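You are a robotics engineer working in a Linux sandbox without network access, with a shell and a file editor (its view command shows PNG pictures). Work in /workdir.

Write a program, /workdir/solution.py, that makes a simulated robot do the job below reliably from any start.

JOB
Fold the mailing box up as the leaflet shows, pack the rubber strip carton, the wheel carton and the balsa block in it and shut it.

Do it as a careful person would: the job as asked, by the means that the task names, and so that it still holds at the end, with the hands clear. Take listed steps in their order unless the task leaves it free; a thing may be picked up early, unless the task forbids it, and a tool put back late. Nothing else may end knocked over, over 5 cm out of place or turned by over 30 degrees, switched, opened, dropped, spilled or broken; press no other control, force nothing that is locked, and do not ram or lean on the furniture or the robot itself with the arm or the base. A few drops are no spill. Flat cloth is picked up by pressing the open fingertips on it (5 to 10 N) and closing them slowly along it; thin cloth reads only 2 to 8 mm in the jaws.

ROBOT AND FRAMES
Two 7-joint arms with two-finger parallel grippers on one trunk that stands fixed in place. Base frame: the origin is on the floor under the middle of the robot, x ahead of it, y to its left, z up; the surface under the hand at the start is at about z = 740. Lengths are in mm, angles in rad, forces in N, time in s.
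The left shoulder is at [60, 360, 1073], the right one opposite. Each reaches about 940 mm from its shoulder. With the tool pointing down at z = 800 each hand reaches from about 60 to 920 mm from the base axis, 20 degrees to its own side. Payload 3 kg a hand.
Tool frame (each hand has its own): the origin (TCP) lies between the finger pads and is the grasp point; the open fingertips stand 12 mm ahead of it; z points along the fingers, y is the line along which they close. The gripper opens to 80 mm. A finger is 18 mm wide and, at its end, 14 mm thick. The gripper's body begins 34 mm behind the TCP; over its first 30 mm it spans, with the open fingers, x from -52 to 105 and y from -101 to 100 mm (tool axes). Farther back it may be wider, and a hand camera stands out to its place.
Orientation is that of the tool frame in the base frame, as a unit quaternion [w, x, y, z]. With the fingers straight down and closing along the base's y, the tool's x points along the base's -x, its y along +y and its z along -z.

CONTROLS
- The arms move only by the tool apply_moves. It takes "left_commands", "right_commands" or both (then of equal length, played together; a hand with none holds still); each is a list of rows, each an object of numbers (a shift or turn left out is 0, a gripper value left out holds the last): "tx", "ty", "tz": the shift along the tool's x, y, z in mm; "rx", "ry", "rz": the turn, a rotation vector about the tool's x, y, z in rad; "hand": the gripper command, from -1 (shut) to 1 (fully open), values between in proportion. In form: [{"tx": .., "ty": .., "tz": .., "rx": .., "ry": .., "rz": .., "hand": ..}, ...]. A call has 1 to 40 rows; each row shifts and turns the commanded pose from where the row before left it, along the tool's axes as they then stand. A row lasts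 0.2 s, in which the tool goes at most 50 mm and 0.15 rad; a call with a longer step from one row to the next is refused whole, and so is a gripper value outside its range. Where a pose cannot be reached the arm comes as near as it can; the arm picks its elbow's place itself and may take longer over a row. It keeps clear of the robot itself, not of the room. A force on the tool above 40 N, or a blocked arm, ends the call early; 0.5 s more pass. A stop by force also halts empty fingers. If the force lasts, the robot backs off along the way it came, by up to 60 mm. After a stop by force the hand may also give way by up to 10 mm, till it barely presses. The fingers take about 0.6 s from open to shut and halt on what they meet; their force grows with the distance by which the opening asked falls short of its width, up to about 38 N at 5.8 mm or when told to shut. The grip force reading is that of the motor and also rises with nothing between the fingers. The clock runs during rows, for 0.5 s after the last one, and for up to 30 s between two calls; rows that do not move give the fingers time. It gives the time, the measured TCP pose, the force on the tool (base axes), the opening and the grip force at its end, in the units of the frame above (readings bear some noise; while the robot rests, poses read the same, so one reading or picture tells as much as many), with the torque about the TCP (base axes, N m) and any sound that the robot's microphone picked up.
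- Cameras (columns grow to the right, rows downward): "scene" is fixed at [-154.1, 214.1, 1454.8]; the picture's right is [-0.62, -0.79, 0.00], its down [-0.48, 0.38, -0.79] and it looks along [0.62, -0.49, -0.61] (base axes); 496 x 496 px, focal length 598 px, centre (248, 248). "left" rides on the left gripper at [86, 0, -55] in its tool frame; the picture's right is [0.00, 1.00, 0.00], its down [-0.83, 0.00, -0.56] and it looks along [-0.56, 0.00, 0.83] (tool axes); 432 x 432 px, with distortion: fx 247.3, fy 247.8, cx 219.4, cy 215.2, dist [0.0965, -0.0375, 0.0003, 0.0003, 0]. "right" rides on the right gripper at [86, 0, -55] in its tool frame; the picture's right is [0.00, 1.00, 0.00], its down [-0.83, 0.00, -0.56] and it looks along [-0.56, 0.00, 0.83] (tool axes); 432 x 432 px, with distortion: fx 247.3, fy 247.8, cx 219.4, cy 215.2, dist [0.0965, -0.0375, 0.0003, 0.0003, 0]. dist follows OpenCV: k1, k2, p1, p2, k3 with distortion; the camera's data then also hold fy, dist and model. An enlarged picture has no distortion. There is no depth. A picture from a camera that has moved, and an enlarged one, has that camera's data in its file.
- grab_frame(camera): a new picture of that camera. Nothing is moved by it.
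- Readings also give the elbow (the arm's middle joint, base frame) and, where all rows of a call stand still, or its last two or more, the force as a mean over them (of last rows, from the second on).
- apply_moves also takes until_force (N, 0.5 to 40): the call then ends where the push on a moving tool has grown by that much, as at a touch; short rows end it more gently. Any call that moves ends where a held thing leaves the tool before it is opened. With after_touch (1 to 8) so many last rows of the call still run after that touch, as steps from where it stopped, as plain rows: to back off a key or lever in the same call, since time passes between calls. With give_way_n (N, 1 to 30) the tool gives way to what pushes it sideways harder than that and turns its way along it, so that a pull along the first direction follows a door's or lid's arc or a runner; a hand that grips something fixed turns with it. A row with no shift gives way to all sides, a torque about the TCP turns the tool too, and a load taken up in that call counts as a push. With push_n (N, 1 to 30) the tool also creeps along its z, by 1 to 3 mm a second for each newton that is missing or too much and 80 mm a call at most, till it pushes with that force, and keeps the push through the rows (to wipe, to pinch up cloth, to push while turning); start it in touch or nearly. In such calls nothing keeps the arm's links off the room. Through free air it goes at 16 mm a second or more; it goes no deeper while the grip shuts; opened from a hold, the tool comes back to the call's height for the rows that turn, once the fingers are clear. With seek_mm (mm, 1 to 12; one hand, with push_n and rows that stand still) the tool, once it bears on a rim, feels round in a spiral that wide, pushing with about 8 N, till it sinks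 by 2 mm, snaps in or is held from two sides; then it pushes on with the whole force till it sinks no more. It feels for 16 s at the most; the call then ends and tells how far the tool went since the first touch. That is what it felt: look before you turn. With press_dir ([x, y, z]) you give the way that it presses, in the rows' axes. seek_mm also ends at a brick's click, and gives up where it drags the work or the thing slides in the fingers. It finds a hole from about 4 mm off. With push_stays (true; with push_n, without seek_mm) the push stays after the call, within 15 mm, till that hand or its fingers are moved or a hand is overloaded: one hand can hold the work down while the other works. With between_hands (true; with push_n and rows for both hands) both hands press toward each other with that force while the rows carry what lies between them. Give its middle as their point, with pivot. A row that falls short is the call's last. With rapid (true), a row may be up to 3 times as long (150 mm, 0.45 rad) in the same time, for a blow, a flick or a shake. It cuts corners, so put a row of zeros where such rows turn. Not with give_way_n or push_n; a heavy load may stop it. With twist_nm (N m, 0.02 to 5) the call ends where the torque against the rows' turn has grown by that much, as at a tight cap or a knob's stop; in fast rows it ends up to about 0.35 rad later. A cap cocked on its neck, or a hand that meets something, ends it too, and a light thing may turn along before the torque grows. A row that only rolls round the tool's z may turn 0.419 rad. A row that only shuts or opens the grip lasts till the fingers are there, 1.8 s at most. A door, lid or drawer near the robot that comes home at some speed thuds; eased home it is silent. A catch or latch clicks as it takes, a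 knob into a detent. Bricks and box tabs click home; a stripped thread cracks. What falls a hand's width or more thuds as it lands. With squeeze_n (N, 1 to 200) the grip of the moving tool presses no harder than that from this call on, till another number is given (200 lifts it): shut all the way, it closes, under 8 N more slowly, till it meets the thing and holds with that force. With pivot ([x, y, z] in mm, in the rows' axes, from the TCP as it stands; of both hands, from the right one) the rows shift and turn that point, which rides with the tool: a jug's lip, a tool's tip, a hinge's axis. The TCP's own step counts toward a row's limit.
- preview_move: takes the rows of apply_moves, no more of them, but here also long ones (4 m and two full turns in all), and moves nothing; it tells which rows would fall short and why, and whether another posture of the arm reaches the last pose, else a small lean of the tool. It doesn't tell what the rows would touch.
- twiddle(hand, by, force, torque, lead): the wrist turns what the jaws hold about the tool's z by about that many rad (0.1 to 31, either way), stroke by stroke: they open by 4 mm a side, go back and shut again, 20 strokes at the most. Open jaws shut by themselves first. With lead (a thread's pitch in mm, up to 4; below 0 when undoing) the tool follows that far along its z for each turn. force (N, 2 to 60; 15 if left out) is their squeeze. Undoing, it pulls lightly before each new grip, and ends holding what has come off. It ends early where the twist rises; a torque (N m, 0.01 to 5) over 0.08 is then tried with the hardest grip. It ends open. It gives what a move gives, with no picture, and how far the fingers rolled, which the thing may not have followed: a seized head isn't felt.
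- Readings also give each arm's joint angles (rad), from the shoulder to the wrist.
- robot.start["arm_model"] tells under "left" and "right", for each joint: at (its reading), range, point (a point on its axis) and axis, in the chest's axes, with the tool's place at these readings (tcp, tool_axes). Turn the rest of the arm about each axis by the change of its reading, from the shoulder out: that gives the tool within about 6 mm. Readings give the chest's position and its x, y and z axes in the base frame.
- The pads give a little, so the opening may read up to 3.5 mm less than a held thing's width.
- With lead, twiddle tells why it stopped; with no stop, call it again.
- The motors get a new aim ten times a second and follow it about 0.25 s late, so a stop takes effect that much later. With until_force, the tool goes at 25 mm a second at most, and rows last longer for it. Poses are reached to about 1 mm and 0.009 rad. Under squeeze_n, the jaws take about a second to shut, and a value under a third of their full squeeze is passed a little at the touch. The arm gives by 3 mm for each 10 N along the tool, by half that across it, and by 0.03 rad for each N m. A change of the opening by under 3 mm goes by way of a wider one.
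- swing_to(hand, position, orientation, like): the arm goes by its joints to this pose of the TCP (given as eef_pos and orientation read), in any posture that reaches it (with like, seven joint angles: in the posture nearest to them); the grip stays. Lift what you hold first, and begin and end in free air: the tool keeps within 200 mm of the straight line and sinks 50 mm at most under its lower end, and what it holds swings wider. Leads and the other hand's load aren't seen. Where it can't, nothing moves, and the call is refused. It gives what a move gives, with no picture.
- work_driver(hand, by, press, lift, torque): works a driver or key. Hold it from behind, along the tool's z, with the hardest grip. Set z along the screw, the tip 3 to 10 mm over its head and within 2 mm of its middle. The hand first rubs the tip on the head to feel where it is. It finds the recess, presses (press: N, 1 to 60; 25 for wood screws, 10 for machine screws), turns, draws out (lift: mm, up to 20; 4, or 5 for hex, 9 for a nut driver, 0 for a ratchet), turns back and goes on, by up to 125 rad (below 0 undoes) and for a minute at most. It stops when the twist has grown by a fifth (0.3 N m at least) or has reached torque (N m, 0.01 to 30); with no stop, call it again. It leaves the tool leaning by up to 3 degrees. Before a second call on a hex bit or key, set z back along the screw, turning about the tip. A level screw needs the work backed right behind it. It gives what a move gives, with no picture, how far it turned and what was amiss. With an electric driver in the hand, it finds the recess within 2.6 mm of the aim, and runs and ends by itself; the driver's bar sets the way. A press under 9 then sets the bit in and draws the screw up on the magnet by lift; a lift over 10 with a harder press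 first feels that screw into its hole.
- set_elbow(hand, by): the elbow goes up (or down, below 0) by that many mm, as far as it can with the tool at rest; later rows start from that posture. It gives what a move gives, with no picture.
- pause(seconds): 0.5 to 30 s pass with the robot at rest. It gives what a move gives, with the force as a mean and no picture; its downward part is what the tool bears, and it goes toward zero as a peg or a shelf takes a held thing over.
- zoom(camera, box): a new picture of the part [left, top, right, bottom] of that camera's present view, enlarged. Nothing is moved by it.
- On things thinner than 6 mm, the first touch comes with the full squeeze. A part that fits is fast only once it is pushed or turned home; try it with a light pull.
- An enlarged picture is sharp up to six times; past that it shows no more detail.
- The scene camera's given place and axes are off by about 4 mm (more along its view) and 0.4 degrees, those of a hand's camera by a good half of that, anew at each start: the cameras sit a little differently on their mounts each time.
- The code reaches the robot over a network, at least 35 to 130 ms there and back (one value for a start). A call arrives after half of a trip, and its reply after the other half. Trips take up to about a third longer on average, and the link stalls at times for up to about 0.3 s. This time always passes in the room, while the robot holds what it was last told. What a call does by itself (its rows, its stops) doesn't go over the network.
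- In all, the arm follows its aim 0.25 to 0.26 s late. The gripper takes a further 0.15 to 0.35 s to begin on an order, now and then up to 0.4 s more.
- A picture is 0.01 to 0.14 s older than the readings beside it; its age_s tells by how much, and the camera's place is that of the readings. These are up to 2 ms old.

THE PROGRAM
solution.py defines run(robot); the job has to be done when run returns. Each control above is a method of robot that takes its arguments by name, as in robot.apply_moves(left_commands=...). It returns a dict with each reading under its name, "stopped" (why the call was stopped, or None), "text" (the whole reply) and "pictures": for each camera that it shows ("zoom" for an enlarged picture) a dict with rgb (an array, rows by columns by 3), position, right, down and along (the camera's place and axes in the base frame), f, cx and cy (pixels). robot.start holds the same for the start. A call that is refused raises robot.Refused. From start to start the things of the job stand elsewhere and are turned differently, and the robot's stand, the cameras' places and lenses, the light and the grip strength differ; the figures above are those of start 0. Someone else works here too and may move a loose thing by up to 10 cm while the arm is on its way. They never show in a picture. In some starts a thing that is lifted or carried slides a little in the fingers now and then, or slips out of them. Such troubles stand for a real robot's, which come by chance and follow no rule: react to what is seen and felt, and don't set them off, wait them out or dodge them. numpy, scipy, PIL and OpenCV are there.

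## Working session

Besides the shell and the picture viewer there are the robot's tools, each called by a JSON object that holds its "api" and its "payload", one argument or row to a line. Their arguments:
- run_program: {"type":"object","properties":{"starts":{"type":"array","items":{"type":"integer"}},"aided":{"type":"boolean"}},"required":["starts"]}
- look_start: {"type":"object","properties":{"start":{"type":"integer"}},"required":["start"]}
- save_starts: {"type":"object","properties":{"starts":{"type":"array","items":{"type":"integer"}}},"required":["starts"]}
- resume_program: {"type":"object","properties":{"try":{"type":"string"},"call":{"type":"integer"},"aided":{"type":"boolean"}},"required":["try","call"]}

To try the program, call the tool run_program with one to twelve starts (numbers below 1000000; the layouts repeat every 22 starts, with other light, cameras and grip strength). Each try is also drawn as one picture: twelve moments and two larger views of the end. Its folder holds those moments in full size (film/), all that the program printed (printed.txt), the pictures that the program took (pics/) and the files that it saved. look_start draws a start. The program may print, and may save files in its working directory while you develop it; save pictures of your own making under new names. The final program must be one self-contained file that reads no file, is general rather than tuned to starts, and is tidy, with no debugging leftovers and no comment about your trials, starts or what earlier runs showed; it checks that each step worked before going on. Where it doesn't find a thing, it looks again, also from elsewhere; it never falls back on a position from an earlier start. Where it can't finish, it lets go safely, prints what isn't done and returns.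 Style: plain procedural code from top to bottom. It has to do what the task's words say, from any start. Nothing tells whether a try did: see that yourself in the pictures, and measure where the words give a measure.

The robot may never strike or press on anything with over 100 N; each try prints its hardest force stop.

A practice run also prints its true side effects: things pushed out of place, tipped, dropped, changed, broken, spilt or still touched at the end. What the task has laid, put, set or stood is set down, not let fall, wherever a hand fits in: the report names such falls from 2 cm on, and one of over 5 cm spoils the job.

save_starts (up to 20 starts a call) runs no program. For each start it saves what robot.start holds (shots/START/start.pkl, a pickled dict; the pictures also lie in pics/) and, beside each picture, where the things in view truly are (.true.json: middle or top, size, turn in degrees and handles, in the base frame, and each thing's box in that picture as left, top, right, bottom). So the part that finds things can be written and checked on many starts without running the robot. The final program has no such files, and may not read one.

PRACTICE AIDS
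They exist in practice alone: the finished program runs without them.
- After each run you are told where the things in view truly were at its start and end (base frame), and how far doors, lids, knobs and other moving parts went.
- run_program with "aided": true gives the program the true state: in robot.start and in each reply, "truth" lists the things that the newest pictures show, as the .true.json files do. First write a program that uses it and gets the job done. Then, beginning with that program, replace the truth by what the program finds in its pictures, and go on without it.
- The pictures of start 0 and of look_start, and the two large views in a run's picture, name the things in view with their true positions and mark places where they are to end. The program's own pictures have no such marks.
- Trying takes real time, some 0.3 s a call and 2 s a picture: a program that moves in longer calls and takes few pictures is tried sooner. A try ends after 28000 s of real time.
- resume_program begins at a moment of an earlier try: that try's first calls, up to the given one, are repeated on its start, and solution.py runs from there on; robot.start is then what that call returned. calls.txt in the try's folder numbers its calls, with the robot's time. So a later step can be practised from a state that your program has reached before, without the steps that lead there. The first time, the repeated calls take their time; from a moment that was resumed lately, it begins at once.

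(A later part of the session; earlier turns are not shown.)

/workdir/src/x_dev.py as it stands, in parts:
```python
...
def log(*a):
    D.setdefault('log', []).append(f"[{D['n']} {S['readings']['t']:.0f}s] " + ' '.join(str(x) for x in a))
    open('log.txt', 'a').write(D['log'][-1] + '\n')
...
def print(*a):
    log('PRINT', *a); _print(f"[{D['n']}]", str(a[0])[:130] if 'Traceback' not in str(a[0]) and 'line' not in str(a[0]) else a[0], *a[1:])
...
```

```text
truly, at the start (base frame, mm): mailing box middle [571.0, 80.0, 741.0], turned 27.0 degrees; rubber strip carton middle [788.0, 122.0, 754.0], turned -59.0 degrees; mailing box inside top [570.0, 81.0, 743.0], turned 27.0 degrees; wheel carton middle [846.0, -42.0, 753.0], turned 134.0 degrees; balsa block middle [753.0, -106.0, 752.0], turned 84.0 degrees; mailing box lid middle [480.0, 256.0, 741.0], turned to 0.0 degrees (shut 90.0, open 0.0); mailing box back wall middle [525.0, 170.0, 741.0], turned to -0.0 degrees (shut 90.0, open 0.0); mailing box left lid wing middle [382.0, 209.0, 741.0], turned to 0.0 degrees (shut 90.0, open 0.0); mailing box lid flap middle [438.0, 338.0, 741.0], turned to 0.0 degrees (shut 90.0, open 0.0); mailing box right lid wing middle [576.0, 309.0, 741.0], turned to 0.0 degrees (shut 90.0, open 0.0); mailing box left back ear middle [419.0, 115.0, 741.0], turned to 0.0 degrees (shut 90.0, open 0.0); mailing box right back ear middle [630.0, 224.0, 741.0], turned to 0.0 degrees (shut 90.0, open 0.0); mailing box inner wall middle [641.0, -56.0, 741.0], turned to 0.0 degrees (shut 90.0, open 0.0); mailing box left front ear middle [513.0, -67.0, 741.0], turned to -0.0 degrees (shut 90.0, open 0.0); mailing box left side middle [465.0, 25.0, 741.0], turned to 0.0 degrees (shut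 90.0, open 0.0); mailing box wall top middle [630.0, -33.0, 741.0], turned to -0.0 degrees (shut 90.0, open 0.0)
truly, at the end (base frame, mm): mailing box middle [569.0, 82.0, 741.0], turned 30.0 degrees; rubber strip carton middle [543.0, 125.0, 757.0], turned -149.0 degrees; mailing box inside top [568.0, 83.0, 743.0], turned 30.0 degrees; wheel carton middle [538.0, 49.0, 756.0], turned 120.0 degrees; balsa block middle [753.0, -106.0, 752.0], turned 84.0 degrees; wing strut middle [415.0, 627.0, 775.0], turned -45.0 degrees; tail fin middle [444.0, 605.0, 770.0], turned -45.0 degrees; wing strut middle [390.0, 653.0, 775.0], turned -45.0 degrees; thumb nut middle [391.0, 564.0, 751.0], turned 135.0 degrees; propeller unit middle [326.0, 538.0, 771.0], turned -45.0 degrees; wing pylon middle [351.0, 603.0, 756.0], turned -45.0 degrees; fuselage middle [278.0, 703.0, 797.0], turned -45.0 degrees
truly, parts that move: mailing box lid turns from 90 (shut) to 0 (open) degrees: 0 at the start, -0.2 to 0.1 on the way, -0.1 at the end; mailing box back wall turns from 90 (shut) to 0 (open) degrees: -0 at the start, -0.1 to 0.3 on the way, 0 at the end; mailing box left lid wing turns from 90 (shut) to 0 (open) degrees: 0 at the start, 0 to 0.2 on the way, 0.1 at the end; mailing box lid flap turns from 90 (shut) to 0 (open) degrees: 0 at the start, 0 to 0 on the way, 0 at the end; mailing box right lid wing turns from 90 (shut) to 0 (open) degrees: 0 at the start, 0 to 0.1 on the way, 0.1 at the end; mailing box left back ear turns from 90 (shut) to 0 (open) degrees: 0 at the start, -27.9 to 160 on the way, 94.6 at the end; mailing box right back ear turns from 90 (shut) to 0 (open) degrees: 0 at the start, -23.2 to 156.3 on the way, 92.9 at the end; mailing box inner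 wall turns from 90 (shut) to 0 (open) degrees: 0 at the start, -1.4 to 109.7 on the way, 98 at the end
[202] pack the rubber strip carton: the rubber strip carton is not between the fingers
[211] pack the rubber strip carton: the rubber strip carton has moved
[241] pack the wheel carton: the wheel carton has moved
[251] pack the wheel carton: the left hand did not get through: stopped in row 13 (left hand): the force on the tool passed its limit at
[260] pack the wheel carton: the wheel carton has moved
[276] pack the wheel carton: the wheel carton does not lie in the box
[281] pack the wheel carton: the wheel carton has moved
[286] pack the wheel carton: the wheel carton has moved
[296] pack the wheel carton: the wheel carton is not where it was
[297] Not done: pack the wheel carton, pack the balsa block, crease the left wing, crease the right wing, crease the flap, shut the lid
t 649.1 LS89 RS90 LF90 RF90 LB95 RB93 FW89 WT81 IW98

start 30: the program ran to its end; ended at 954 s after 481 calls; force stops 2, the hardest at 40 N; side effects: none; picture: runs/067_start30/film.png
truly, at the start (base frame, mm): mailing box middle [570.0, 191.0, 741.0], turned 15.0 degrees; rubber strip carton middle [450.0, -222.0, 754.0], turned 86.0 degrees; mailing box inside top [570.0, 193.0, 743.0], turned 15.0 degrees; wheel carton middle [641.0, -182.0, 753.0], turned -121.0 degrees; balsa block middle [498.0, -122.0, 752.0], turned -174.0 degrees; polishing cloth middle [543.0, -361.0, 754.0], its own corners [[432.0, -288.0, 755.0], [458.0, -374.0, 741.0], [658.0, -382.0, 741.0], [602.0, -273.0, 741.0]], 38% lying open; mailing box left side middle [455.0, 161.0, 741.0], turned to 0.0 degrees (shut 90.0, open 0.0); mailing box left back ear middle [430.0, 259.0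, 741.0], turned to 0.0 degrees (shut 90.0, open 0.0); mailing box left front ear middle [481.0, 61.0, 741.0], turned to -0.0 degrees (shut 90.0, open 0.0); mailing box back wall middle [545.0, 290.0, 741.0], turned to -0.0 degrees (shut 90.0, open 0.0); mailing box front wall middle [596.0, 93.0, 741.0], turned to -0.0 degrees (shut 90.0, open 0.0); mailing box wall top middle [602.0, 68.0, 741.0], turned to -0.0 degrees (shut 90.0, open 0.0); mailing box inner wall middle [609.0, 43.0, 741.0], turned to 0.0 degrees (shut 90.0, open 0.0); mailing box left lid wing middle [414.0, 359.0, 741.0], turned to 0.0 degrees (shut 90.0, open 0.0); mailing box right side middle [686.0, 221.0, 741.0], turned to 0.0 degrees (shut 90.0, open 0.0); mailing box lid middle [520.0, 383.0, 741.0], turned to 0.0 degrees (shut 90.0, open 0.0)
truly, at the end (base frame, mm): mailing box middle [493.0, -95.0, 741.0], turned -13.0 degrees; rubber strip carton middle [495.0, -43.0, 757.0], turned -19.0 degrees; mailing box inside top [493.0, -93.0, 743.0], turned -13.0 degrees; wheel carton middle [449.0, -98.0, 756.0], turned -103.0 degrees; balsa block middle [517.0, -127.0, 755.0], turned 169.0 degrees; dust cover middle [537.0, -562.0, 760.0], its own corners [[619.0, -490.0, 743.0], [646.0, -572.0, 741.0], [431.0, -601.0, 743.0], [557.0, -484.0, 741.0]], 25% lying open; propeller unit middle [711.0, 600.0, 771.0], turned -90.0 degrees
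truly, parts that move: mailing box left side turns from 90 (shut) to 0 (open) degrees: 0 at the start, 0 to 146.4 on the way, 89.8 at the end; mailing box left back ear turns from 90 (shut) to 0 (open) degrees: 0 at the start, -27.9 to 160.5 on the way, 91.9 at the end; mailing box left front ear turns from 90 (shut) to 0 (open) degrees: -0 at the start, -27.9 to 151.7 on the way, 89.6 at the end; mailing box back wall turns from 90 (shut) to 0 (open) degrees: -0 at the start, -0.2 to 82.7 on the way, 36.8 at the end; mailing box front wall turns from 90 (shut) to 0 (open) degrees: -0 at the start, -0 to 90.6 on the way, 89.4 at the end; mailing box wall top turns from 90 (shut) to 0 (open) degrees: -0 at the start, -0 to 98 on the way, 92.4 at the end; mailing box inner wall turns from 90 (shut) to 0 (open) degrees: 0 at the start, -1.5 to 108.7 on the way, 86.7 at the end; mailing box left lid wing turns from 90 (shut) to 0 (open) degrees: 0 at the start, -0.1 to 158.8 on the way, 76.7 at the end
[234] pack the rubber strip carton: the rubber strip carton does not lie in the box
[268] pack the balsa block: the left hand did not get through: stopped in row 9 (left hand): the held thing left the tool; the commanded
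[275] pack the balsa block: the balsa block has moved
[429] shut the lid: the lid does not come over
[439] shut the lid: the box is not where it was
[446] shut the lid: the box is not to be seen
[454] shut the lid: the right hand did not get through: stopped in row 3 (right hand): the force on the tool passed its limit at 40 N (t
[461] shut the lid: the box is not to be seen
[469] shut the lid: the right hand did not get through: stopped in row 3 (right hand): the force on the tool passed its limit at 40 N (t
[478] shut the lid: the box is not where it was
[481] Not done: shut the lid
t 954.1 LS90 RS90 LF90 RF90 LB92 RB95 FW89 WT92 IW87 BW37 LID37 LW77 RW95 FL55

start 32: the program ran to its end; ended at 1469 s after 706 calls; force stops 5, the hardest at 40 N; side effects: none; picture: runs/067_start32/film.png
truly, at the start (base frame, mm): mailing box middle [545.0, -247.0, 741.0], turned 6.0 degrees; rubber strip carton middle [636.0, -514.0, 754.0], turned -114.0 degrees; mailing box inside top [545.0, -245.0, 743.0], turned 6.0 degrees; wheel carton middle [530.0, -509.0, 753.0], turned 99.0 degrees; balsa block middle [429.0, -513.0, 752.0], turned -158.0 degrees; mailing box right back ear middle [653.0, -134.0, 741.0], turned to 0.0 degrees (shut 90.0, open 0.0); mailing box back wall middle [535.0, -145.0, 741.0], turned to -0.0 degrees (shut 90.0, open 0.0); mailing box right lid wing middle [634.0, -36.0, 741.0], turned to 0.0 degrees (shut 90.0, open 0.0); mailing box lid middle [525.0, -49.0, 741.0], turned to 0.0 degrees (shut 90.0, open 0.0); mailing box right side middle [664.0, -235.0, 741.0], turned to 0.0 degrees (shut 90.0, open 0.0); mailing box lid flap middle [516.0, 42.0, 741.0], turned to 0.0 degrees (shut 90.0, open 0.0); mailing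 box left back ear middle [417.0, -158.0, 741.0], turned to 0.0 degrees (shut 90.0, open 0.0); mailing box left lid wing middle [417.0, -57.0, 741.0], turned to 0.0 degrees (shut 90.0, open 0.0); mailing box left side middle [426.0, -258.0, 741.0], turned to 0.0 degrees (shut 90.0, open 0.0); mailing box left front ear middle [437.0, -362.0, 741.0], turned to -0.0 degrees (shut 90.0, open 0.0); mailing box front wall middle [555.0, -348.0, 741.0], turned to -0.0 degrees (shut 90.0, open 0.0)
truly, at the end (base frame, mm): polishing cloth middle [443.0, -761.0, 754.0], its own corners [[332.0, -688.0, 755.0], [358.0, -775.0, 741.0], [558.0, -782.0, 741.0], [502.0, -673.0, 741.0]], 38% lying open; mailing box wall top middle [456.0, -359.0, 787.0], turned to 81.1 degrees (shut 90.0, open 0.0); mailing box front wall middle [457.0, -363.0, 764.0], turned to 89.4 degrees (shut 90.0, open 0.0); mailing box inner wall middle [456.0, -355.0, 765.0], turned to 97.9 degrees (shut 90.0, open 0.0)
truly, parts that move: mailing box right back ear turns from 90 (shut) to 0 (open) degrees: 0 at the start, -21.2 to 160.2 on the way, 89.4 at the end; mailing box back wall turns from 90 (shut) to 0 (open) degrees: -0 at the start, -0.2 to 90.6 on the way, 87.3 at the end; mailing box right lid wing turns from 90 (shut) to 0 (open) degrees: 0 at the start, 0 to 161.7 on the way, 88 at the end; mailing box lid turns from 90 (shut) to 0 (open) degrees: 0 at the start, -0.4 to 94.6 on the way, 94.6 at the end; mailing box right side turns from 90 (shut) to 0 (open) degrees: 0 at the start, 0 to 143.7 on the way, 89.5 at the end; mailing box lid flap turns from 90 (shut) to 0 (open) degrees: 0 at the start, 0 to 96.9 on the way, 85.1 at the end; mailing box left back ear turns from 90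 (shut) to 0 (open) degrees: 0 at the start, -22.6 to 160.3 on the way, 89.4 at the end; mailing box left lid wing turns from 90 (shut) to 0 (open) degrees: 0 at the start, 0 to 158.6 on the way, 87.6 at the end
[112] fold in the left front ear: the left front ear does not stay up
[125] fold in the left front ear: the right hand did not get through: stopped in row 22 (left hand): the force on the tool passed its li
[140] fold in the left front ear: the right hand did not get through: stopped in row 21 (left hand): the force on the tool passed its li
[145] fold in the left front ear: no safe way for the arms
[177] fold in the right front ear: the right hand did not get through: stopped in row 22 (left hand): the force on the tool passed its l
[277] pack the rubber strip carton: the right hand did not get through: stopped in row 7 (right hand): the force on the tool passed its 
[284] pack the rubber strip carton: the rubber strip carton has moved
[304] pack the wheel carton: the wheel carton is not between the fingers
[311] pack the wheel carton: the wheel carton has moved
[317] pack the wheel carton: the wheel carton has moved
[430] crease the flap: the left hand did not get through: stopped in row 2 (left hand): the force on the tool passed its limit at 40 N (
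[502] shut the lid: the lid does not stay shut
[539] shut the lid: the lid does not stay shut
[577] shut the lid: the lid does not stay shut
[615] shut the lid: the lid does not stay shut
[649] shut the lid: no safe way for the arms
[674] shut the lid: the lid does not come over
[700] shut the lid: the lid does not come over
[705] Not done: shut the lid
t 1469.1 LS90 RS90 LF90 RF90 LB89 RB89 FW89 WT81 IW98 BW87 LID95 LW88 RW88 FL85

start 39: the program ran to its end; ended at 759 s after 313 calls; force stops 2, the hardest at 40 N; side effects: none; picture: runs/067_start39/film.png
truly, at the start (base frame, mm): mailing box middle [615.0, 152.0, 741.0], turned 84.0 degrees; rubber strip carton middle [898.0, 109.0, 754.0], turned 123.0 degrees; mailing box inside top [613.0, 152.0, 743.0], turned 84.0 degrees; wheel carton middle [690.0, -63.0, 753.0], turned -153.0 degrees; balsa block middle [818.0, -98.0, 752.0], turned -44.0 degrees; mailing box left side middle [602.0, 34.0, 741.0], turned to 0.0 degrees (shut 90.0, open 0.0); mailing box left front ear middle [705.0, 22.0, 741.0], turned to -0.0 degrees (shut 90.0, open 0.0); mailing box right back ear middle [528.0, 281.0, 741.0], turned to 0.0 degrees (shut 90.0, open 0.0); mailing box right lid wing middle [427.0, 283.0, 741.0], turned to 0.0 degrees (shut 90.0, open 0.0); mailing box left back ear middle [501.0, 45.0, 741.0], turned to 0.0 degrees (shut 90.0, open 0.0); mailing box back wall middle [514.0, 163.0, 741.0], turned to -0.0 degrees (shut 90.0, open 0.0); mailing box lid middle [418.0, 174.0, 741.0], turned to 0.0 degrees (shut 90.0, open 0.0); mailing box right side middle [628.0, 271.0, 741.0], turned to 0.0 degrees (shut 90.0, open 0.0); mailing box lid flap middle [326.0, 184.0, 741.0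], turned to 0.0 degrees (shut 90.0, open 0.0); polishing cloth middle [887.0, -260.0, 754.0], its own corners [[756.0, -287.0, 755.0], [836.0, -330.0, 741.0], [983.0, -194.0, 741.0], [866.0, -156.0, 741.0]], 38% lying open; mailing box left lid wing middle [403.0, 66.0, 741.0], turned to 0.0 degrees (shut 90.0, open 0.0)
truly, at the end (base frame, mm): mailing box middle [525.0, 104.0, 742.0], turned 5.0 degrees; rubber strip carton middle [898.0, 109.0, 754.0], turned 123.0 degrees; mailing box inside top [525.0, 105.0, 743.0], turned 5.0 degrees; wheel carton middle [690.0, -63.0, 753.0], turned -153.0 degrees; balsa block middle [818.0, -98.0, 752.0], turned -44.0 degrees; wing strut middle [415.0, 627.0, 775.0], turned -45.0 degrees; tail fin middle [444.0, 605.0, 770.0], turned -45.0 degrees; wing strut middle [390.0, 653.0, 775.0], turned -45.0 degrees; thumb nut middle [391.0, 564.0, 751.0], turned 135.0 degrees; propeller unit middle [326.0, 538.0, 771.0], turned -45.0 degrees; wing pylon middle [351.0, 603.0, 756.0], turned -45.0 degrees; fuselage middle [278.0, 703.0, 797.0], turned -45.0 degrees; mailing box lid flap middle [501.0, 393.0, 742.0], turned to 0.2 degrees (shut 90.0, open 0.0)
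truly, parts that move: mailing box left side turns from 90 (shut) to 0 (open) degrees: 0 at the start, 0 to 146 on the way, 89.6 at the end; mailing box left front ear turns from 90 (shut) to 0 (open) degrees: -0 at the start, -27.7 to 149.6 on the way, 89.6 at the end; mailing box right back ear turns from 90 (shut) to 0 (open) degrees: 0 at the start, -27.9 to 157.6 on the way, 93.6 at the end; mailing box right lid wing turns from 90 (shut) to 0 (open) degrees: 0 at the start, 0 to 0.4 on the way, 0.3 at the end; mailing box left back ear turns from 90 (shut) to 0 (open) degrees: 0 at the start, -27.7 to 161.8 on the way, 96.1 at the end; mailing box back wall turns from 90 (shut) to 0 (open) degrees: -0 at the start, -0.2 to 0.3 on the way, -0 at the end; mailing box lid turns from 90 (shut) to 0 (open) degrees: 0 at the start, -0.3 to 0.1 on the way, 0 at the end; mailing box right side turns from 90 (shut) to 0 (open) degrees: 0 at the start, 0 to 146.3 on the way, 90 at the end
[97] fold in the left front ear: the right hand did not get through: stopped in row 21 (left hand): the force on the tool passed its li
[173] fold in the right back ear: the box is not where it was
[187] fold in the right back ear: the left hand did not get through: stopped in row 20 (right hand): the force on the tool passed its li
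[258] roll in the front wall: the front wall slips off the fingers
[294] pack the rubber strip carton: no posture of the arms reaches there
[297] pack the rubber strip carton: no posture of the arms reaches there
[300] pack the rubber strip carton: no posture of the arms reaches there
[303] pack the rubber strip carton: no posture of the arms reaches there
[306] pack the rubber strip carton: no posture of the arms reaches there
[309] pack the rubber strip carton: no posture of the arms reaches there
[312] pack the rubber strip carton: no posture of the arms reaches there
[313] Not done: pack the rubber strip carton, pack the wheel carton, pack the balsa block, crease the left wing, crease the right wing, 
t 759.2 LS90 RS90 LF90 RF90 LB96 RB94 FW89 WT80 IW98

start 41: the program ran to its end; ended at 318 s after 152 calls; force stops 0; side effects: spares pack is still touched; spares pack right back ear is still touched; picture: runs/067_start41/film.png
truly, at the start (base frame, mm): mailing box middle [595.0, 86.0, 741.0], turned 78.0 degrees; rubber strip carton middle [860.0, 123.0, 754.0], turned 51.0 degrees; mailing box inside top [594.0, 86.0, 743.0], turned 78.0 degrees; wheel carton middle [892.0, -113.0, 753.0], turned -139.0 degrees; balsa block middle [807.0, -181.0, 752.0], turned 24.0 degrees; mailing box left side middle [570.0, -30.0, 741.0], turned to 0.0 degrees (shut 90.0, open 0.0); mailing box left front ear middle [672.0, -52.0, 741.0], turned to -0.0 degrees (shut 90.0, open 0.0); mailing box right back ear middle [522.0, 224.0, 741.0], turned to 0.0 degrees (shut 90.0, open 0.0); mailing box left back ear middle [471.0, -9.0, 741.0], turned to 0.0 degrees (shut 90.0, open 0.0); mailing box right side middle [621.0, 203.0, 741.0],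 turned to 0.0 degrees (shut 90.0, open 0.0); mailing box right lid wing middle [422.0, 235.0, 741.0], turned to 0.0 degrees (shut 90.0, open 0.0); mailing box back wall middle [496.0, 108.0, 741.0], turned to -0.0 degrees (shut 90.0, open 0.0); mailing box lid middle [402.0, 128.0, 741.0], turned to -0.0 degrees (shut 90.0, open 0.0); mailing box front wall middle [695.0, 65.0, 741.0], turned to -0.0 degrees (shut 90.0, open 0.0); mailing box wall top middle [720.0, 59.0, 741.0], turned to -0.0 degrees (shut 90.0, open 0.0); mailing box right front ear middle [722.0, 180.0, 741.0], turned to -0.0 degrees (shut 90.0, open 0.0)
truly, at the end (base frame, mm): mailing box middle [598.0, 85.0, 741.0], turned 81.0 degrees; rubber strip carton middle [860.0, 123.0, 754.0], turned 51.0 degrees; mailing box inside top [596.0, 85.0, 743.0], turned 81.0 degrees; wheel carton middle [892.0, -113.0, 753.0], turned -139.0 degrees; balsa block middle [807.0, -181.0, 752.0], turned 24.0 degrees; mailing box right back ear middle [547.0, 168.0, 763.0], turned to 117.3 degrees (shut 90.0, open 0.0); mailing box front wall middle [699.0, 68.0, 742.0], turned to 0.2 degrees (shut 90.0, open 0.0); mailing box right front ear middle [685.0, 139.0, 763.0], turned to 87.1 degrees (shut 90.0, open 0.0); mailing box wall top middle [724.0, 64.0, 742.0], turned to -0.0 degrees (shut 90.0, open 0.0); mailing box back wall middle [498.0, 101.0, 741.0], turned to 0.0 degrees (shut 90.0, open 0.0); mailing box left front ear middle [662.0, 1.0, 768.0], turned to 87.1 degrees (shut 90.0, open 0.0); mailing box right side middle [614.0, 179.0, 764.0], turned to 91.3 degrees (shut 90.0, open 0.0); mailing box inner wall middle [749.0, 60.0, 742.0], turned to -0.0 degrees (shut 90.0, open 0.0); mailing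 box left side middle [582.0, -14.0, 764.0], turned to 81.2 degrees (shut 90.0, open 0.0); mailing box left back ear middle [513.0, 23.0, 768.0], turned to 94.5 degrees (shut 90.0, open 0.0); mailing box lid middle [403.0, 117.0, 741.0], turned to -0.0 degrees (shut 90.0, open 0.0)
truly, parts that move: mailing box left side turns from 90 (shut) to 0 (open) degrees: 0 at the start, 0 to 144.8 on the way, 81.2 at the end; mailing box left front ear turns from 90 (shut) to 0 (open) degrees: -0 at the start, -24.5 to 146.3 on the way, 87.1 at the end; mailing box right back ear turns from 90 (shut) to 0 (open) degrees: 0 at the start, -27.9 to 117.5 on the way, 117.3 at the end; mailing box left back ear turns from 90 (shut) to 0 (open) degrees: 0 at the start, -24.5 to 158.3 on the way, 94.5 at the end; mailing box right side turns from 90 (shut) to 0 (open) degrees: 0 at the start, 0 to 146.4 on the way, 91.3 at the end; mailing box right lid wing turns from 90 (shut) to 0 (open) degrees: 0 at the start, 0 to 0.2 on the way, 0.1 at the end; mailing box back wall turns from 90 (shut) to 0 (open) degrees: -0 at the start, -0.6 to 0.1 on the way, 0 at the end; mailing box lid turns from 90 (shut) to 0 (open) degrees: -0 at the start, -0.1 to 0.4 on the way, -0 at the end
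[145] fold in the right back ear: the left hand did not get through: out of reach
[146] fold in the right back ear: the left hand did not get through: out of reach
[147] fold in the right back ear: the left hand did not get through: out of reach
[148] fold in the right back ear: the left hand did not get through: out of reach
[149] fold in the right back ear: the left hand did not get through: out of reach
[150] fold in the right back ear: the left hand did not get through: out of reach
[151] fold in the right back ear: the left hand did not get through: out of reach
[152] withdraw the hands: the left hand did not get through: out of reach
[152] Not done: fold in the right back ear, roll in the front wall, pack the rubber strip carton, pack the wheel carton, pack the balsa 
t 318.4 LS81 RS91 LF87 RF87 LB94 RB117

start 36: the program ran to its end; ended at 670 s after 318 calls; force stops 4, the hardest at 40 N; side effects: none; picture: runs/067_start36/film.png
truly, at the start (base frame, mm): mailing box middle [584.0, 175.0, 741.0], turned 35.0 degrees; rubber strip carton middle [860.0, 87.0, 754.0], turned 169.0 degrees; mailing box inside top [583.0, 176.0, 743.0], turned 35.0 degrees; wheel carton middle [805.0, -58.0, 753.0], turned -33.0 degrees; balsa block middle [741.0, -143.0, 752.0], turned -84.0 degrees; mailing box back wall middle [525.0, 258.0, 741.0], turned to -0.0 degrees (shut 90.0, open 0.0); mailing box left back ear middle [429.0, 188.0, 741.0], turned to 0.0 degrees (shut 90.0, open 0.0); mailing box left side middle [487.0, 106.0, 741.0], turned to 0.0 degrees (shut 90.0, open 0.0); mailing box lid middle [470.0, 336.0, 741.0], turned to 0.0 degrees (shut 90.0, open 0.0); mailing box left lid wing middle [379.0, 276.0, 741.0], turned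 to 0.0 degrees (shut 90.0, open 0.0); mailing box left front ear middle [547.0, 21.0, 741.0], turned to -0.0 degrees (shut 90.0, open 0.0); mailing box right back ear middle [623.0, 326.0, 741.0], turned to 0.0 degrees (shut 90.0, open 0.0); mailing box right side middle [681.0, 243.0, 741.0], turned to 0.0 degrees (shut 90.0, open 0.0); mailing box front wall middle [643.0, 91.0, 741.0], turned to -0.0 degrees (shut 90.0, open 0.0); mailing box right lid wing middle [557.0, 402.0, 741.0], turned to 0.0 degrees (shut 90.0, open 0.0); mailing box wall top middle [658.0, 70.0, 741.0], turned to -0.0 degrees (shut 90.0, open 0.0)
truly, at the end (base frame, mm): mailing box middle [502.0, 233.0, 742.0], turned 17.0 degrees; rubber strip carton middle [860.0, 87.0, 754.0], turned 169.0 degrees; mailing box inside top [501.0, 235.0, 743.0], turned 17.0 degrees; wheel carton middle [805.0, -58.0, 753.0], turned -33.0 degrees; balsa block middle [741.0, -143.0, 752.0], turned -84.0 degrees; tail fin middle [444.0, 676.0, 770.0], turned -45.0 degrees; wing strut middle [415.0, 698.0, 775.0], turned -45.0 degrees; propeller unit middle [326.0, 609.0, 771.0], turned -45.0 degrees; wing strut middle [390.0, 723.0, 775.0], turned -45.0 degrees; thumb nut middle [391.0, 634.0, 751.0], turned 135.0 degrees; wing pylon middle [351.0, 674.0, 756.0], turned -45.0 degrees; mailing box lid flap middle [414.0, 510.0, 742.0], turned to 0.6 degrees (shut 90.0, open 0.0); fuselage middle [278.0, 773.0, 797.0], turned -45.0 degrees; mailing box right lid wing middle [545.0, 458.0, 742.0], turned to 1.3 degrees (shut 90.0, open 0.0); mailing box lid middle [442.0, 423.0, 741.0], turned to 0.5 degrees (shut 90.0, open 0.0); mailing box left lid wing middle [337.0, 393.0, 742.0], turned to 1.0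 degrees (shut 90.0, open 0.0)
truly, parts that move: mailing box back wall turns from 90 (shut) to 0 (open) degrees: -0 at the start, -0.7 to 0.4 on the way, -0.6 at the end; mailing box left back ear turns from 90 (shut) to 0 (open) degrees: 0 at the start, -27.9 to 155.4 on the way, 92.7 at the end; mailing box left side turns from 90 (shut) to 0 (open) degrees: 0 at the start, 0 to 146.3 on the way, 77.2 at the end; mailing box lid turns from 90 (shut) to 0 (open) degrees: 0 at the start, -0.4 to 0.5 on the way, 0.5 at the end; mailing box left lid wing turns from 90 (shut) to 0 (open) degrees: 0 at the start, 0 to 1.1 on the way, 1 at the end; mailing box left front ear turns from 90 (shut) to 0 (open) degrees: -0 at the start, -27.9 to 148 on the way, 87.3 at the end; mailing box right back ear turns from 90 (shut) to 0 (open) degrees: 0 at the start, -23.7 to 161.2 on the way, 96.2 at the end; mailing box right side turns from 90 (shut) to 0 (open) degrees: 0 at the start, 0 to 144.5 on the way, 79.9 at the end
[108] fold in the left front ear: the right hand did not get through: stopped in row 22 (left hand): the force on the tool passed its li
[123] fold in the left front ear: the right hand did not get through: stopped in row 21 (left hand): the force on the tool passed its li
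[138] fold in the left front ear: the right hand did not get through: stopped in row 21 (left hand): the force on the tool passed its li
[153] fold in the left front ear: the right hand did not get through: stopped in row 22 (left hand): the force on the tool passed its li
[162] fold in the left front ear: the box is not where it was
[230] fold in the right back ear: the box is not where it was
[237] fold in the right back ear: the box is not where it was
[265] roll in the front wall: the box is not where it was
[272] roll in the front wall: the box is not where it was
[281] roll in the front wall: the box is not where it was
[288] roll in the front wall: the box is not where it was
[297] roll in the front wall: the box is not where it was
[306] roll in the front wall: the box is not where it was
[315] roll in the front wall: the box is not where it was
[318] Not done: roll in the front wall, pack the rubber strip carton, pack the wheel carton, pack the balsa block, crease the left wing,
t 669.7 LS77 RS80 LF87 RF55 LB93 RB96

start 40: the program ran to its end; ended at 1077 s after 541 calls; force stops 1, the hardest at 40 N; side effects: none; picture: runs/067_start40/film.png
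truly, at the start (base frame, mm): mailing box middle [481.0, -321.0, 741.0], turned -12.0 degrees; rubber strip carton middle [644.0, -500.0, 754.0], turned 96.0 degrees; mailing box inside top [481.0, -319.0, 743.0], turned -12.0 degrees; wheel carton middle [350.0, -562.0, 753.0], turned -170.0 degrees; balsa block middle [571.0, -578.0, 752.0], turned 75.0 degrees; mailing box inner wall middle [448.0, -471.0, 741.0], turned to 0.0 degrees (shut 90.0, open 0.0); mailing box wall top middle [454.0, -446.0, 741.0], turned to -0.0 degrees (shut 90.0, open 0.0); mailing box lid flap middle [543.0, -37.0, 741.0], turned to 0.0 degrees (shut 90.0, open 0.0); mailing box front wall middle [459.0, -421.0, 741.0], turned to -0.0 degrees (shut 90.0, open 0.0); tail fin middle [742.0, 164.0, 770.0], turned -90.0 degrees; mailing box left front ear middle [343.0, -397.0, 741.0], turned to -0.0 degrees (shut 90.0, open 0.0); mailing box right lid wing middle [631.0, -148.0, 741.0], turned to 0.0 degrees (shut 90.0, open 0.0); thumb nut middle [675.0, 172.0, 751.0], turned 90.0 degrees; propeller unit middle [611.0, 200.0, 771.0], turned -90.0 degrees; wing strut middle [737.0, 200.0, 775.0], turned -90.0 degrees; mailing box lid middle [524.0, -127.0, 741.0], turned to 0.0 degrees (shut 90.0, open 0.0)
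truly, at the end (base frame, mm): mailing box inside top [549.0, -304.0, 743.0], turned 11.0 degrees; polishing cloth middle [443.0, -761.0, 754.0], its own corners [[332.0, -688.0, 755.0], [358.0, -775.0, 741.0], [558.0, -782.0, 741.0], [502.0, -673.0, 741.0]], 38% lying open; mailing box wall top middle [564.0, -380.0, 787.0], turned to 80.2 degrees (shut 90.0, open 0.0); mailing box front wall middle [564.0, -384.0, 764.0], turned to 89.4 degrees (shut 90.0, open 0.0); mailing box inner wall middle [563.0, -377.0, 766.0], turned to 98.7 degrees (shut 90.0, open 0.0); mailing box lid flap middle [562.0, -372.0, 765.0], turned to 85.7 degrees (shut 90.0, open 0.0); mailing box left side middle [454.0, -324.0, 764.0], turned to 89.3 degrees (shut 90.0, open 0.0)
truly, parts that move: mailing box inner wall turns from 90 (shut) to 0 (open) degrees: 0 at the start, -1.5 to 109.1 on the way, 98.7 at the end; mailing box wall top turns from 90 (shut) to 0 (open) degrees: -0 at the start, -0 to 97.5 on the way, 80.2 at the end; mailing box lid flap turns from 90 (shut) to 0 (open) degrees: 0 at the start, 0 to 101.3 on the way, 85.7 at the end; mailing box front wall turns from 90 (shut) to 0 (open) degrees: -0 at the start, -0.1 to 90.6 on the way, 89.4 at the end; mailing box left front ear turns from 90 (shut) to 0 (open) degrees: -0 at the start, -27.3 to 149 on the way, 89.6 at the end; mailing box right lid wing turns from 90 (shut) to 0 (open) degrees: 0 at the start, 0 to 158 on the way, 92.5 at the end; mailing box lid turns from 90 (shut) to 0 (open) degrees: 0 at the start, -0.2 to 93.9 on the way, 93.9 at the end; mailing box right front ear turns from 90 (shut) to 0 (open) degrees: -0 at the start, -27.8 to 146.5 on the way, 89.6 at the end
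[106] fold in the left front ear: the left front ear does not stay up
[129] fold in the left front ear: the left front ear does not stay up
[163] fold in the right front ear: the right hand did not get through: stopped in row 21 (left hand): the force on the tool passed its l
[215] fold in the right back ear: the arms would touch
[229] fold in the right back ear: the arms would touch
[375] crease the right wing: no safe way for the arms
[467] shut the lid: the lid does not stay shut
[504] shut the lid: the lid does not stay shut
[541] The box is packed and shut.
t 1077.2 LS89 RS89 LF90 RF90 LB89 RB90 FW89 WT80 IW99 BW87 LID94 LW88 RW92 FL86
```

```bash
cd /workdir/runs; ls -d 067*
```

```text
067_start23
067_start25
067_start26
067_start27
067_start28
067_start29
067_start30
067_start32
067_start36
067_start39
067_start40
067_start41
```

```bash
cd /workdir/src && grep -h "STOP" ../runs/067_start{23,25,36,39}/log.txt | cut -c1-170 | head -4; ./lg 067_start23 92 103; echo; ./lg 067_start36 98 109; echo; ./lg 067_start27 144 154; grep -h "force on the tool passed" ../runs/067_start23/calls.txt | head -3 | cut -c1-400
```

```text
[102 194s] STOP apply_moves stopped in row 22 (left hand): the force on the tool passed its limit at 40 N (the readings are from after the
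[138 263s] STOP apply_moves stopped in row 19 (left hand): the force on the tool passed its limit at 40 N (the readings are from after the
[174 340s] STOP apply_moves stopped in row 21 (right hand): the force on the tool passed its limit at 40 N (the readings are from after th
[334 644s] STOP apply_moves stopped in row 8 (right hand): the force on the tool changed by as much as was asked; the commanded pose now l
92 fit True (87, 87) moved [-0.9 3.4 4.7] [0.8 0.8] yaw 0.3
92 angle right side 83.0 score 0.25 | LS86 RS84 LF-11 LB-11
92 done fold up the right side cpu 3 LS86 RS84 LF-11 LB-11 [0.8 0.8] yaw 0.3
92 ===== 3 fold in the left front ear
92 go r-90 l90@0,60
96 fit True (59, 73) moved [-0.4 0.6 -0.3] [1. 0.] yaw 0.5
97 l [0 60 6] F [-1 0 0] w 20 | o [-1 1 0] | LS86 RS84 LF-11 LB-11 | [1 0] yaw 0
98 l [0 61 3] F [0 1 3] w 20 | o [0 0 0] | | [1 0] yaw 0
99 l [0 61 3] F [-2 2 14] w 20 | o [0 0 1] | | [1 0] yaw 0
100 l [0 61 3] F [0 2 17] w 20 | o [0 0 0] | | [1 0] yaw 0
101 r [-133 -108 28] F [0 0 0] w 0 | o [0 3 16] | | [1 0] yaw 0
102 STOP apply_moves stopped in row 22 (left hand): the force on the tool passed its limit at 40 N (the readings are from after the
102 r [-61 -69 31] F [-1 -1 0] w 0 | o [0 0 1] | LS94 LF94 | [3 16] yaw -4
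102 PRINT fold in the left front ear: the right hand did not get through: stopped in row 22 (left hand): the force on the tool passed its limit at 40 N (the readings are 
103 r [-61 -70 130] F [0 -1 0] w 0 | o [-1 0 0] | | [3 16] yaw -4

99 fit True (86, 86) moved [1.1 2.8 3.3] [-0.1 0.3] yaw -0.2
99 angle right side 85.0 score 0.31 | LS87 RS86 LF-13 RF-10 LB-12 RB-10
99 done fold up the right side cpu 4 LS87 RS86 LF-13 RF-10 LB-12 RB-10 [-0.1 0.3] yaw -0.2
99 ===== 3 fold in the left front ear
99 go r-90 l90@0,60
103 fit True (58, 73) moved [-0.7 1.5 -0.3] [-0.1 -1.4] yaw 0.1
104 l [1 59 6] F [-1 0 0] w 20 | o [1 0 0] | LS87 RS86 LF-13 RF-10 LB-12 RB-10 | [0 -1] yaw 0
105 l [0 61 3] F [-1 1 4] w 20 | o [-1 1 0] | | [0 -1] yaw 0
106 l [0 61 3] F [-3 2 17] w 20 | o [0 0 0] | | [0 -1] yaw 0
107 r [-133 -109 28] F [0 1 0] w 0 | o [-1 2 16] | | [0 -1] yaw 0
108 STOP apply_moves stopped in row 22 (left hand): the force on the tool passed its limit at 40 N (the readings are from after the
108 r [-58 -74 30] F [-1 1 1] w 0 | o [1 2 0] | LS94 LF94 | [3 17] yaw -4
108 PRINT fold in the left front ear: the right hand did not get through: stopped in row 22 (left hand): the force on the tool passed its limit at 40 N (the readings are 
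109 l [0 69 129] F [1 -1 0] w 20 | o [1 1 0] | | [3 17] yaw -4

146 fit True (52, 94) moved [-0.2 0.4 -0.1] [0.3 -0.2] yaw 0.4
147 r [-2 -59 6] F [0 0 0] w 20 | o [0 0 -1] | LS94 RS78 LF94 RF86 LB-8 | [0 0] yaw 0
148 r [1 -62 3] F [-2 1 4] w 20 | o [0 0 0] | RF83 | [0 0] yaw 0
149 r [1 -61 3] F [-3 -6 14] w 20 | o [0 1 1] | | [1 1] yaw 0
150 r [1 -61 3] F [-1 -3 16] w 20 | o [0 0 0] | | [1 1] yaw 0
151 r [1 -61 3] F [-1 1 17] w 20 | o [0 0 0] | | [1 1] yaw 0
152 l [-135 108 26] F [0 0 0] w 0 | o [-2 1 16] | | [1 1] yaw 0
153 STOP apply_moves stopped in row 22 (right hand): the force on the tool passed its limit at 40 N (the readings are from after th
153 l [-56 73 33] F [-1 0 0] w 0 | o [-1 0 0] | LS89 LF55 LB75 | [16 -25] yaw -3
153 PRINT fold in the left back ear: the left hand did not get through: stopped in row 22 (right hand): the force on the tool passed its limit at 40 N (the readings are f
154 l [-57 76 133] F [0 0 -1] w 0 | o [0 1 1] | LS85 LB55 | [17 -26] yaw -3
```

```bash
cd /workdir/src && python3 - <<'E'
import glob,re,collections
R=collections.defaultdict(list)
for f in sorted(glob.glob('../runs/067_*/log.txt')+glob.glob('../runs/058_*/log.txt')):
    step=None; opt=None; run=f.split('/')[2].replace('_start','.')
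    for l in open(f):
        m=re.search(r'===== \d+ (.*)',l)
        if m: step=m[1]; opt=None
        if step and 'ear' in step:
            m=re.search(r'\] go (\S+) (\S+@\S+)',l)
            if m: opt=(step[12:-4],m[1],m[2])
            if opt and 'STOP' in l: R[opt].append('STOP'+run); opt=None
            elif opt and 'PRINT' in l: R[opt].append(l.split(': ')[-1][:14].strip()+run); opt=None
            elif opt and '] angle' in l: R[opt].append(l.split(' score')[0].split()[-1][:-2]); opt=None
for k in sorted(R): print(*k,R[k])
E
cat /workdir/dev/body.py | head -30
```

```text
left back l0 r-90@0,-105 ['96', '95']
left back l180 r-90@0,-105 ['93']
left back l90 r-90@0,-105 ['92', 'no safe way fo058.14', '93', '92', 'no safe way fo058.2', '93', '96', '96']
left back l90 r-90@0,-60 ['93', 'STOP067.23', '94', 'STOP067.27', '91', '94', '92', '96', '94']
left back r-90 l90@0,245 ['91', 'no safe way fo058.15', '95', '83', '98', '89', '94']
left back r0 l-90@0,-105 ['the arms would058.15']
left front r-180 l90@0,148 ['89', 'STOP067.26', '11', '3', '3']
left front r-180 l90@0,245 ['87', '3']
left front r-90 l90@0,60 ['88', '91', '89', '101', '86', '90', 'STOP067.23', 'STOP067.25', '96', '91', '90', 'STOP067.32', 'STOP067.36', 'the box is not067.36']
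left front r0 l-90@0,148 ['STOP067.32', '90']
left front r0 l90@0,148 ['96', '90', 'STOP067.36', '88']
left front r180 l-90@0,148 ['no safe way fo067.28']
left front r180 l90@0,148 ['86', 'STOP067.39', '88']
left front r180 l90@0,245 ['no safe way fo067.32', 'STOP067.36']
left front r90 l-90@0,148 ['STOP067.26', '89']
left front r90 l-90@0,245 ['90']
left front r90 l90@0,148 ['86', '86', 'STOP067.36']
left front r90 l90@0,60 ['86']
right back l0 r-90@0,-105 ['95', '92', 'STOP067.39', '89']
right back l0 r90@0,-105 ['94']
right back l180 r-90@0,-105 ['92', '90', '91', 'the box is not067.36', 'the box is not067.36', '95']
right back l180 r90@0,-105 ['91']
right back l90 r-90@0,-105 ['89', '90', '92', '95', '91']
right back l90 r-90@0,-60 ['92', '92', '91', '96', '92', '93', '93', 'the box is not067.39', 'out of reach067.41']
right back r180 l-90@0,245 ['the arms would067.40']
right back r180 l90@0,245 ['the arms would067.40']
right front l180 r-90@0,245 ['87']
right front l90 r-90@0,245 ['88', '87']
right front r-90 l90@0,148 ['88', 'STOP067.32']
right front r-90 l90@0,60 ['87', '86', '88', '99', '96']
right front r0 l-90@0,148 ['89']
right front r0 l90@0,148 ['86', '85', '88', '102', '87', 'STOP067.23']
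right front r180 l-90@0,148 ['88', '88']
right front r180 l90@0,148 ['89', 'STOP067.25', '87', '88', '85', 'STOP067.40']
right front r90 l90@0,60 ['87']
from kin import *
# link index (0..6), centre, radius
SPH=[(2,0,0,-60,58),(2,0,0,-110,60),(2,82,60,0,56),(2,82,20,0,56),
(3,0,0,20,56),(3,0,0,60,56),(3,-82,100,0,58),(3,-82,60,0,56),
(4,0,30,0,52),(4,0,80,0,50),(4,0,0,-220,56),(4,0,45,-180,45),(4,0,75,-135,34),(4,0,85,-90,33),(4,0,90,-50,34),(4,0,-10,0,52),
(5,88,36,0,46),(5,88,0,0,46),(5,88,-20,0,45),(5,44,0,0,48),(6,0,0,75,46)]
HAND=[(0,y,z,25) for y in (-81,-49,-16,16,49,81) for z in (-58,-80)]+[(-38,0,-60,19),(-38,0,-76,19),(86,0,-58,22),(60,0,-72,14),(38,0,-85,14),(0,0,0,16),(0,0,-22,22)]
def spheres(h,q,mirror=False):
    F=frames(h,q); out=[]
    for i,x,y,z,r in SPH:
        if mirror:
            if i in(2,4): y=-y
            if i==3: z=-z
        out.append([*(F[i]@[x,y,z,1])[:3],r])
    for x,y,z,r in HAND: out.append([*(F[6]@[-x,-y,z+207,1])[:3],r])
    return np.array(out)
def gap(a,b):
    d=np.linalg.norm(a[:,None,:3]-b[None,:,:3],axis=2)-a[:,None,3]-b[None,:,3]
    i,j=np.unravel_index(d.argmin(),d.shape); return d[i,j],i,j
if __name__=='__main__':
    import cv2
    from lib0 import project
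    ims=[]
    for n in (0,3,9,13,5,16):
        s=pickle.load(open(f'../shots/{n}/start.pkl','rb')); pic=s['pictures']['scene']; im=cv2.resize(pic['rgb'][...,::-1].copy(),None,fx=1.2,fy=1.2)
        for h in('left','right'):
            for p in spheres(h,s[h+'_joint angles']):
                z=(p[:3]-pic['position'])@pic['along']
                if z>50: u,v=project(pic,p[:3])*1.2; cv2.circle(im,(int(u),int(v)),int(1.2*pic['f']*p[3]/z),(0,0,255) if h=='left' else (255,0,0),1)
        ims.append(im)
```

```bash
cd /workdir/src && ./lg 067_start40 88 150 | grep -v " l \[" | cut -c1-150; echo; ./lg 067_start32 98 113 | cut -c1-150
```

```text
93 r [-130 -112 27] F [0 0 0] w 0 | o [-4 3 19] | | [2 2] yaw 0
94 r [-68 -64 32] F [-1 -3 0] w 0 | o [3 8 20] | LS113 | [20 12] yaw 6
95 r [-73 -61 31] F [0 0 0] w 0 | o [3 7 19] | LS108 | [20 11] yaw 6
96 r [-73 -61 31] F [-1 0 0] w 0 | o [3 8 19] | | [20 11] yaw 6
97 r [-78 -103 32] F [0 1 1] w 0 | o [4 3 18] | LS89 LF2 | [22 10] yaw 7
98 r [-78 -104 131] F [0 0 0] w 0 | o [4 2 17] | LS87 RS86 | [22 10] yaw 7
99 go l0@0,45 r-
102 fit False (40, 164) moved [0. 0. 0.] [21.1 10.2] yaw 7.2
102 go r-90@0,150 l-
106 fit True (283, 295) moved [-0.1 0.7 0.1] [1. 0.5] yaw -0.1
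106 angle left front ear 3.0 score 0.29 | LS87 RS86 LF2 RF-12 LB-12 RB-12
106 PRINT fold in the left front ear: the left front ear does not stay up
106 go r-90@0,45 l-
108 fit True (85, 85) moved [0.2 1. -0.] [1. -0.6] yaw -0.1
108 go r-180 l90@0,245
112 fit True (101, 106) moved [-0.7 -2.1 -0.2] [1.3 1.6] yaw 0.0
118 r [-130 -113 27] F [1 0 1] w 0 | o [-1 3 19] | | [1 2] yaw 0
119 r [-68 -64 31] F [-1 -1 0] w 0 | o [2 8 20] | LS108 | [26 8] yaw 5
120 r [-70 -62 32] F [1 -2 3] w 0 | o [1 7 20] | LS104 | [26 8] yaw 5
121 r [-70 -62 32] F [0 -2 3] w 0 | o [1 7 20] | | [26 7] yaw 5
122 r [-77 -105 32] F [0 0 1] w 0 | o [3 5 19] | LS87 | [28 6] yaw 6
123 r [-79 -104 132] F [0 -2 0] w 0 | o [2 4 18] | | [28 6] yaw 6
124 go l-90@0,45 r-
127 fit False (23, 90) moved [0. 0. 0.] [26.9 6.2] yaw 6.0
127 go l0@0,150 r-
129 fit True (259, 265) moved [-1.1 1.6 2.] [0.1 0.4] yaw -0.0
129 angle left front ear 3.0 score 0.37 | LS87 RS86 LF2 RF-12 LB-12 RB-12
129 PRINT fold in the left front ear: the left front ear does not stay up
129 go r0@0,45 l-
132 fit True (159, 160) moved [1. 0.9 -0.1] [-0.8 -0.6] yaw 0.1
132 thing rubber strip carton [642. -498. 96.] score 0.60 err [-2. 2.] 0
132 go r0 l-90@0,148
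136 fit True (70, 78) moved [-0.9 -0. 0.1] [0.1 -0.5] yaw -0.0
143 r [-131 -114 27] F [0 1 0] w 0 | o [0 0 18] | | [0 -2] yaw 0
144 r [-67 -65 30] F [0 0 0] w 0 | o [2 -1 18] | LS88 LF143 | [0 -2] yaw 0
145 r [-71 -61 31] F [0 -1 -1] w 0 | o [1 0 18] | LS84 LF149 | [0 -2] yaw 0
146 r [-71 -61 31] F [0 -1 0] w 0 | o [1 0 18] | | [0 -2] yaw 0
147 r [-80 -104 32] F [0 0 1] w 0 | o [1 -1 18] | LS83 LF88 | [0 -2] yaw 0
148 r [-80 -106 129] F [0 -1 1] w 0 | o [2 -1 18] | | [0 -2] yaw 0
149 go r-180@0,45 l-

98 l [0 147 3] F [0 1 5] w 20 | o [0 0 -1] | LS86 RS85 LF-9 RF-8 LB-9 RB-8 | [1 1] yaw 0
99 l [0 147 3] F [0 6 15] w 20 | o [0 0 1] | | [1 1] yaw 0
100 l [0 147 3] F [3 -3 15] w 20 | o [0 0 -1] | | [1 1] yaw 0
101 l [0 147 3] F [-1 6 20] w 20 | o [0 0 0] | | [1 1] yaw 0
102 l [0 147 3] F [0 0 18] w 20 | o [0 0 0] | | [1 1] yaw 0
103 r [-128 -114 27] F [2 0 0] w 0 | o [0 -1 17] | | [1 1] yaw 0
104 r [-67 -64 32] F [-1 -1 1] w 0 | o [2 9 20] | LS120 | [18 12] yaw 6
105 r [-72 -61 31] F [-2 0 1] w 0 | o [2 10 22] | LS112 | [18 12] yaw 6
106 r [-72 -61 31] F [-1 -1 2] w 0 | o [2 9 22] | | [18 12] yaw 6
107 r [-78 -104 32] F [-1 0 0] w 0 | o [3 1 18] | LS92 LF2 | [21 10] yaw 7
108 r [-79 -104 129] F [-1 0 -1] w 0 | o [4 1 18] | LS86 LF3 | [21 10] yaw 7
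109 l [2 150 131] F [0 0 0] w 20 | o [1 0 0] | | [20 10] yaw 7
109 go l-90@0,45 r-
112 fit True (93, 96) moved [15.5 16. 7.2] [-0.1 0.7] yaw 0.3
112 angle left front ear 3.0 score 0.42 | LS86 RS85 LF3 RF-8 LB-9 RB-8
112 PRINT fold in the left front ear: the left front ear does not stay up
112 go r90@0,45 l-
```

```bash
cd /workdir/src && grep -n "fold up the\|fold in the" ../runs/058_start18/solution.py | cut -c1-200; python3 - <<'E'
import glob,re,collections
for f in sorted(glob.glob('../runs/058_*/log.txt')+glob.glob('../runs/067_*/log.txt')):
    run=f.split('/')[2].replace('_start','.'); out=[]; step=''; last=''; free=None
    for l in open(f):
        m=re.search(r'===== \d+ (.*)',l)
        if m: step=m[1]
        a=dict(re.findall(r'\b(LS|RS|LF|RF|LB|RB|FW|WT|IW)(-?\d+)',l)) or a if last else dict(re.findall(r'\b(LS|RS|LF|RF|LB|RB|FW|WT|IW)(-?\d+)',l)); last=l
        if 'ear' in step:
            k='LS' if 'left' in step else 'RS'
            if re.search(r'\] go (\S+) (\S+@\S+)',l): out.append(f" {step[12].upper()}{step.split()[-2][0].upper()}:{a.get(k)}")
            if 'STOP' in l or 'stay up' in l: out.append('!')
        if 'roll' in step:
            if free is None and int(a.get('FW',0))>45: free=1; out.append(f"  roll LS{a['LS']} RS{a['RS']} LF{a['LF']} RF{a['RF']}")
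            if 'STOP' in l: out.append('!')
    print(run,''.join(out))
E
```

```text
1417:    return ([(f"fold up the {name}", stand_up, name, 139, 66) for name in sides]
1418:            + [(f"fold in the {name}", stand_up, name, 156 + 6 * sy, 84 + 6 * sy) for (_, sy), name in EARS.items()]
058.0  LF:75 RF:81 LB:72 RB:77  roll LS90 RS81 LF88 RF88
058.12 
058.13  LF:80 RF:79 LB:80 RB:76  roll LS90 RS90 LF92 RF89
058.14  LF:78 RF:76 LB:74 LB:74 RB:72! RB:68  roll LS78 RS90 LF88 RF89
058.15  LF:78 RF:79 LB:73 LB:73
058.16  LF:78 RF:80 LB:74 RB:75  roll LS90 RS90 LF99 RF89!
058.17 
058.18  LF:79 RF:78 LB:76 RB:75  roll LS91 RS79 LF89 RF88
058.19  LF:79 RF:79 LB:76 RB:75
058.2  LF:80 RF:80 LB:79 LB:79! LB:74 RB:77  roll LS80 RS90 LF86 RF88
058.20  LF:80 RF:80 LB:76 RB:75  roll LS90 RS80 LF87 RF88
058.21  LF:77 RF:79 LB:73 RB:76  roll LS78 RS90 LF89 RF88!
067.23  LF:86! LF:94 RF:84! RF:84 LB:94! LB:86 RB:78  roll LS68 RS90 LF69 RF87
067.25  LF:85! LF:94 RF:86! RF:85 LB:82 RB:83  roll LS85 RS90 LF86 RF88
067.26  LF:86! LF:86! LF:94 RF:85 LB:82 RB:83  roll LS90 RS86 LF88 RF85
067.27  LF:85 RF:82 LB:94! LB:85 RB:78!  roll LS67 RS90 LF69 RF87
067.28  LF:86! LF:86 LF:86 RF:83 LB:83 RB:80  roll LS90 RS84 LF88 RF86
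067.29  LF:87 RF:86 LB:80 RB:80  roll LS87 RS90 LF91 RF88
067.30  LF:87 RF:84 LB:87 RB:80  roll LS87 RS90 LF89 RF87
067.32  LF:86! LF:86! LF:94! LF:94 LF:94 RF:85! RF:94 LB:80 RB:81  roll LS90 RS86 LF88 RF85
067.36  LF:87! LF:94! LF:94! LF:94! LF:94 LF:94 RF:86 LB:83 RB:94 RB:94 RB:94
067.39  LF:87! LF:85 RF:86 LB:87 RB:94 RB:94! RB:85  roll LS90 RS68 LF88 RF69
067.40  LF:86! LF:87! LF:87 RF:86! RF:94 LB:83 RB:82 RB:82 RB:82  roll LS91 RS87 LF88 RF87
067.41  LF:86 RF:87 LB:81 RB:82
```

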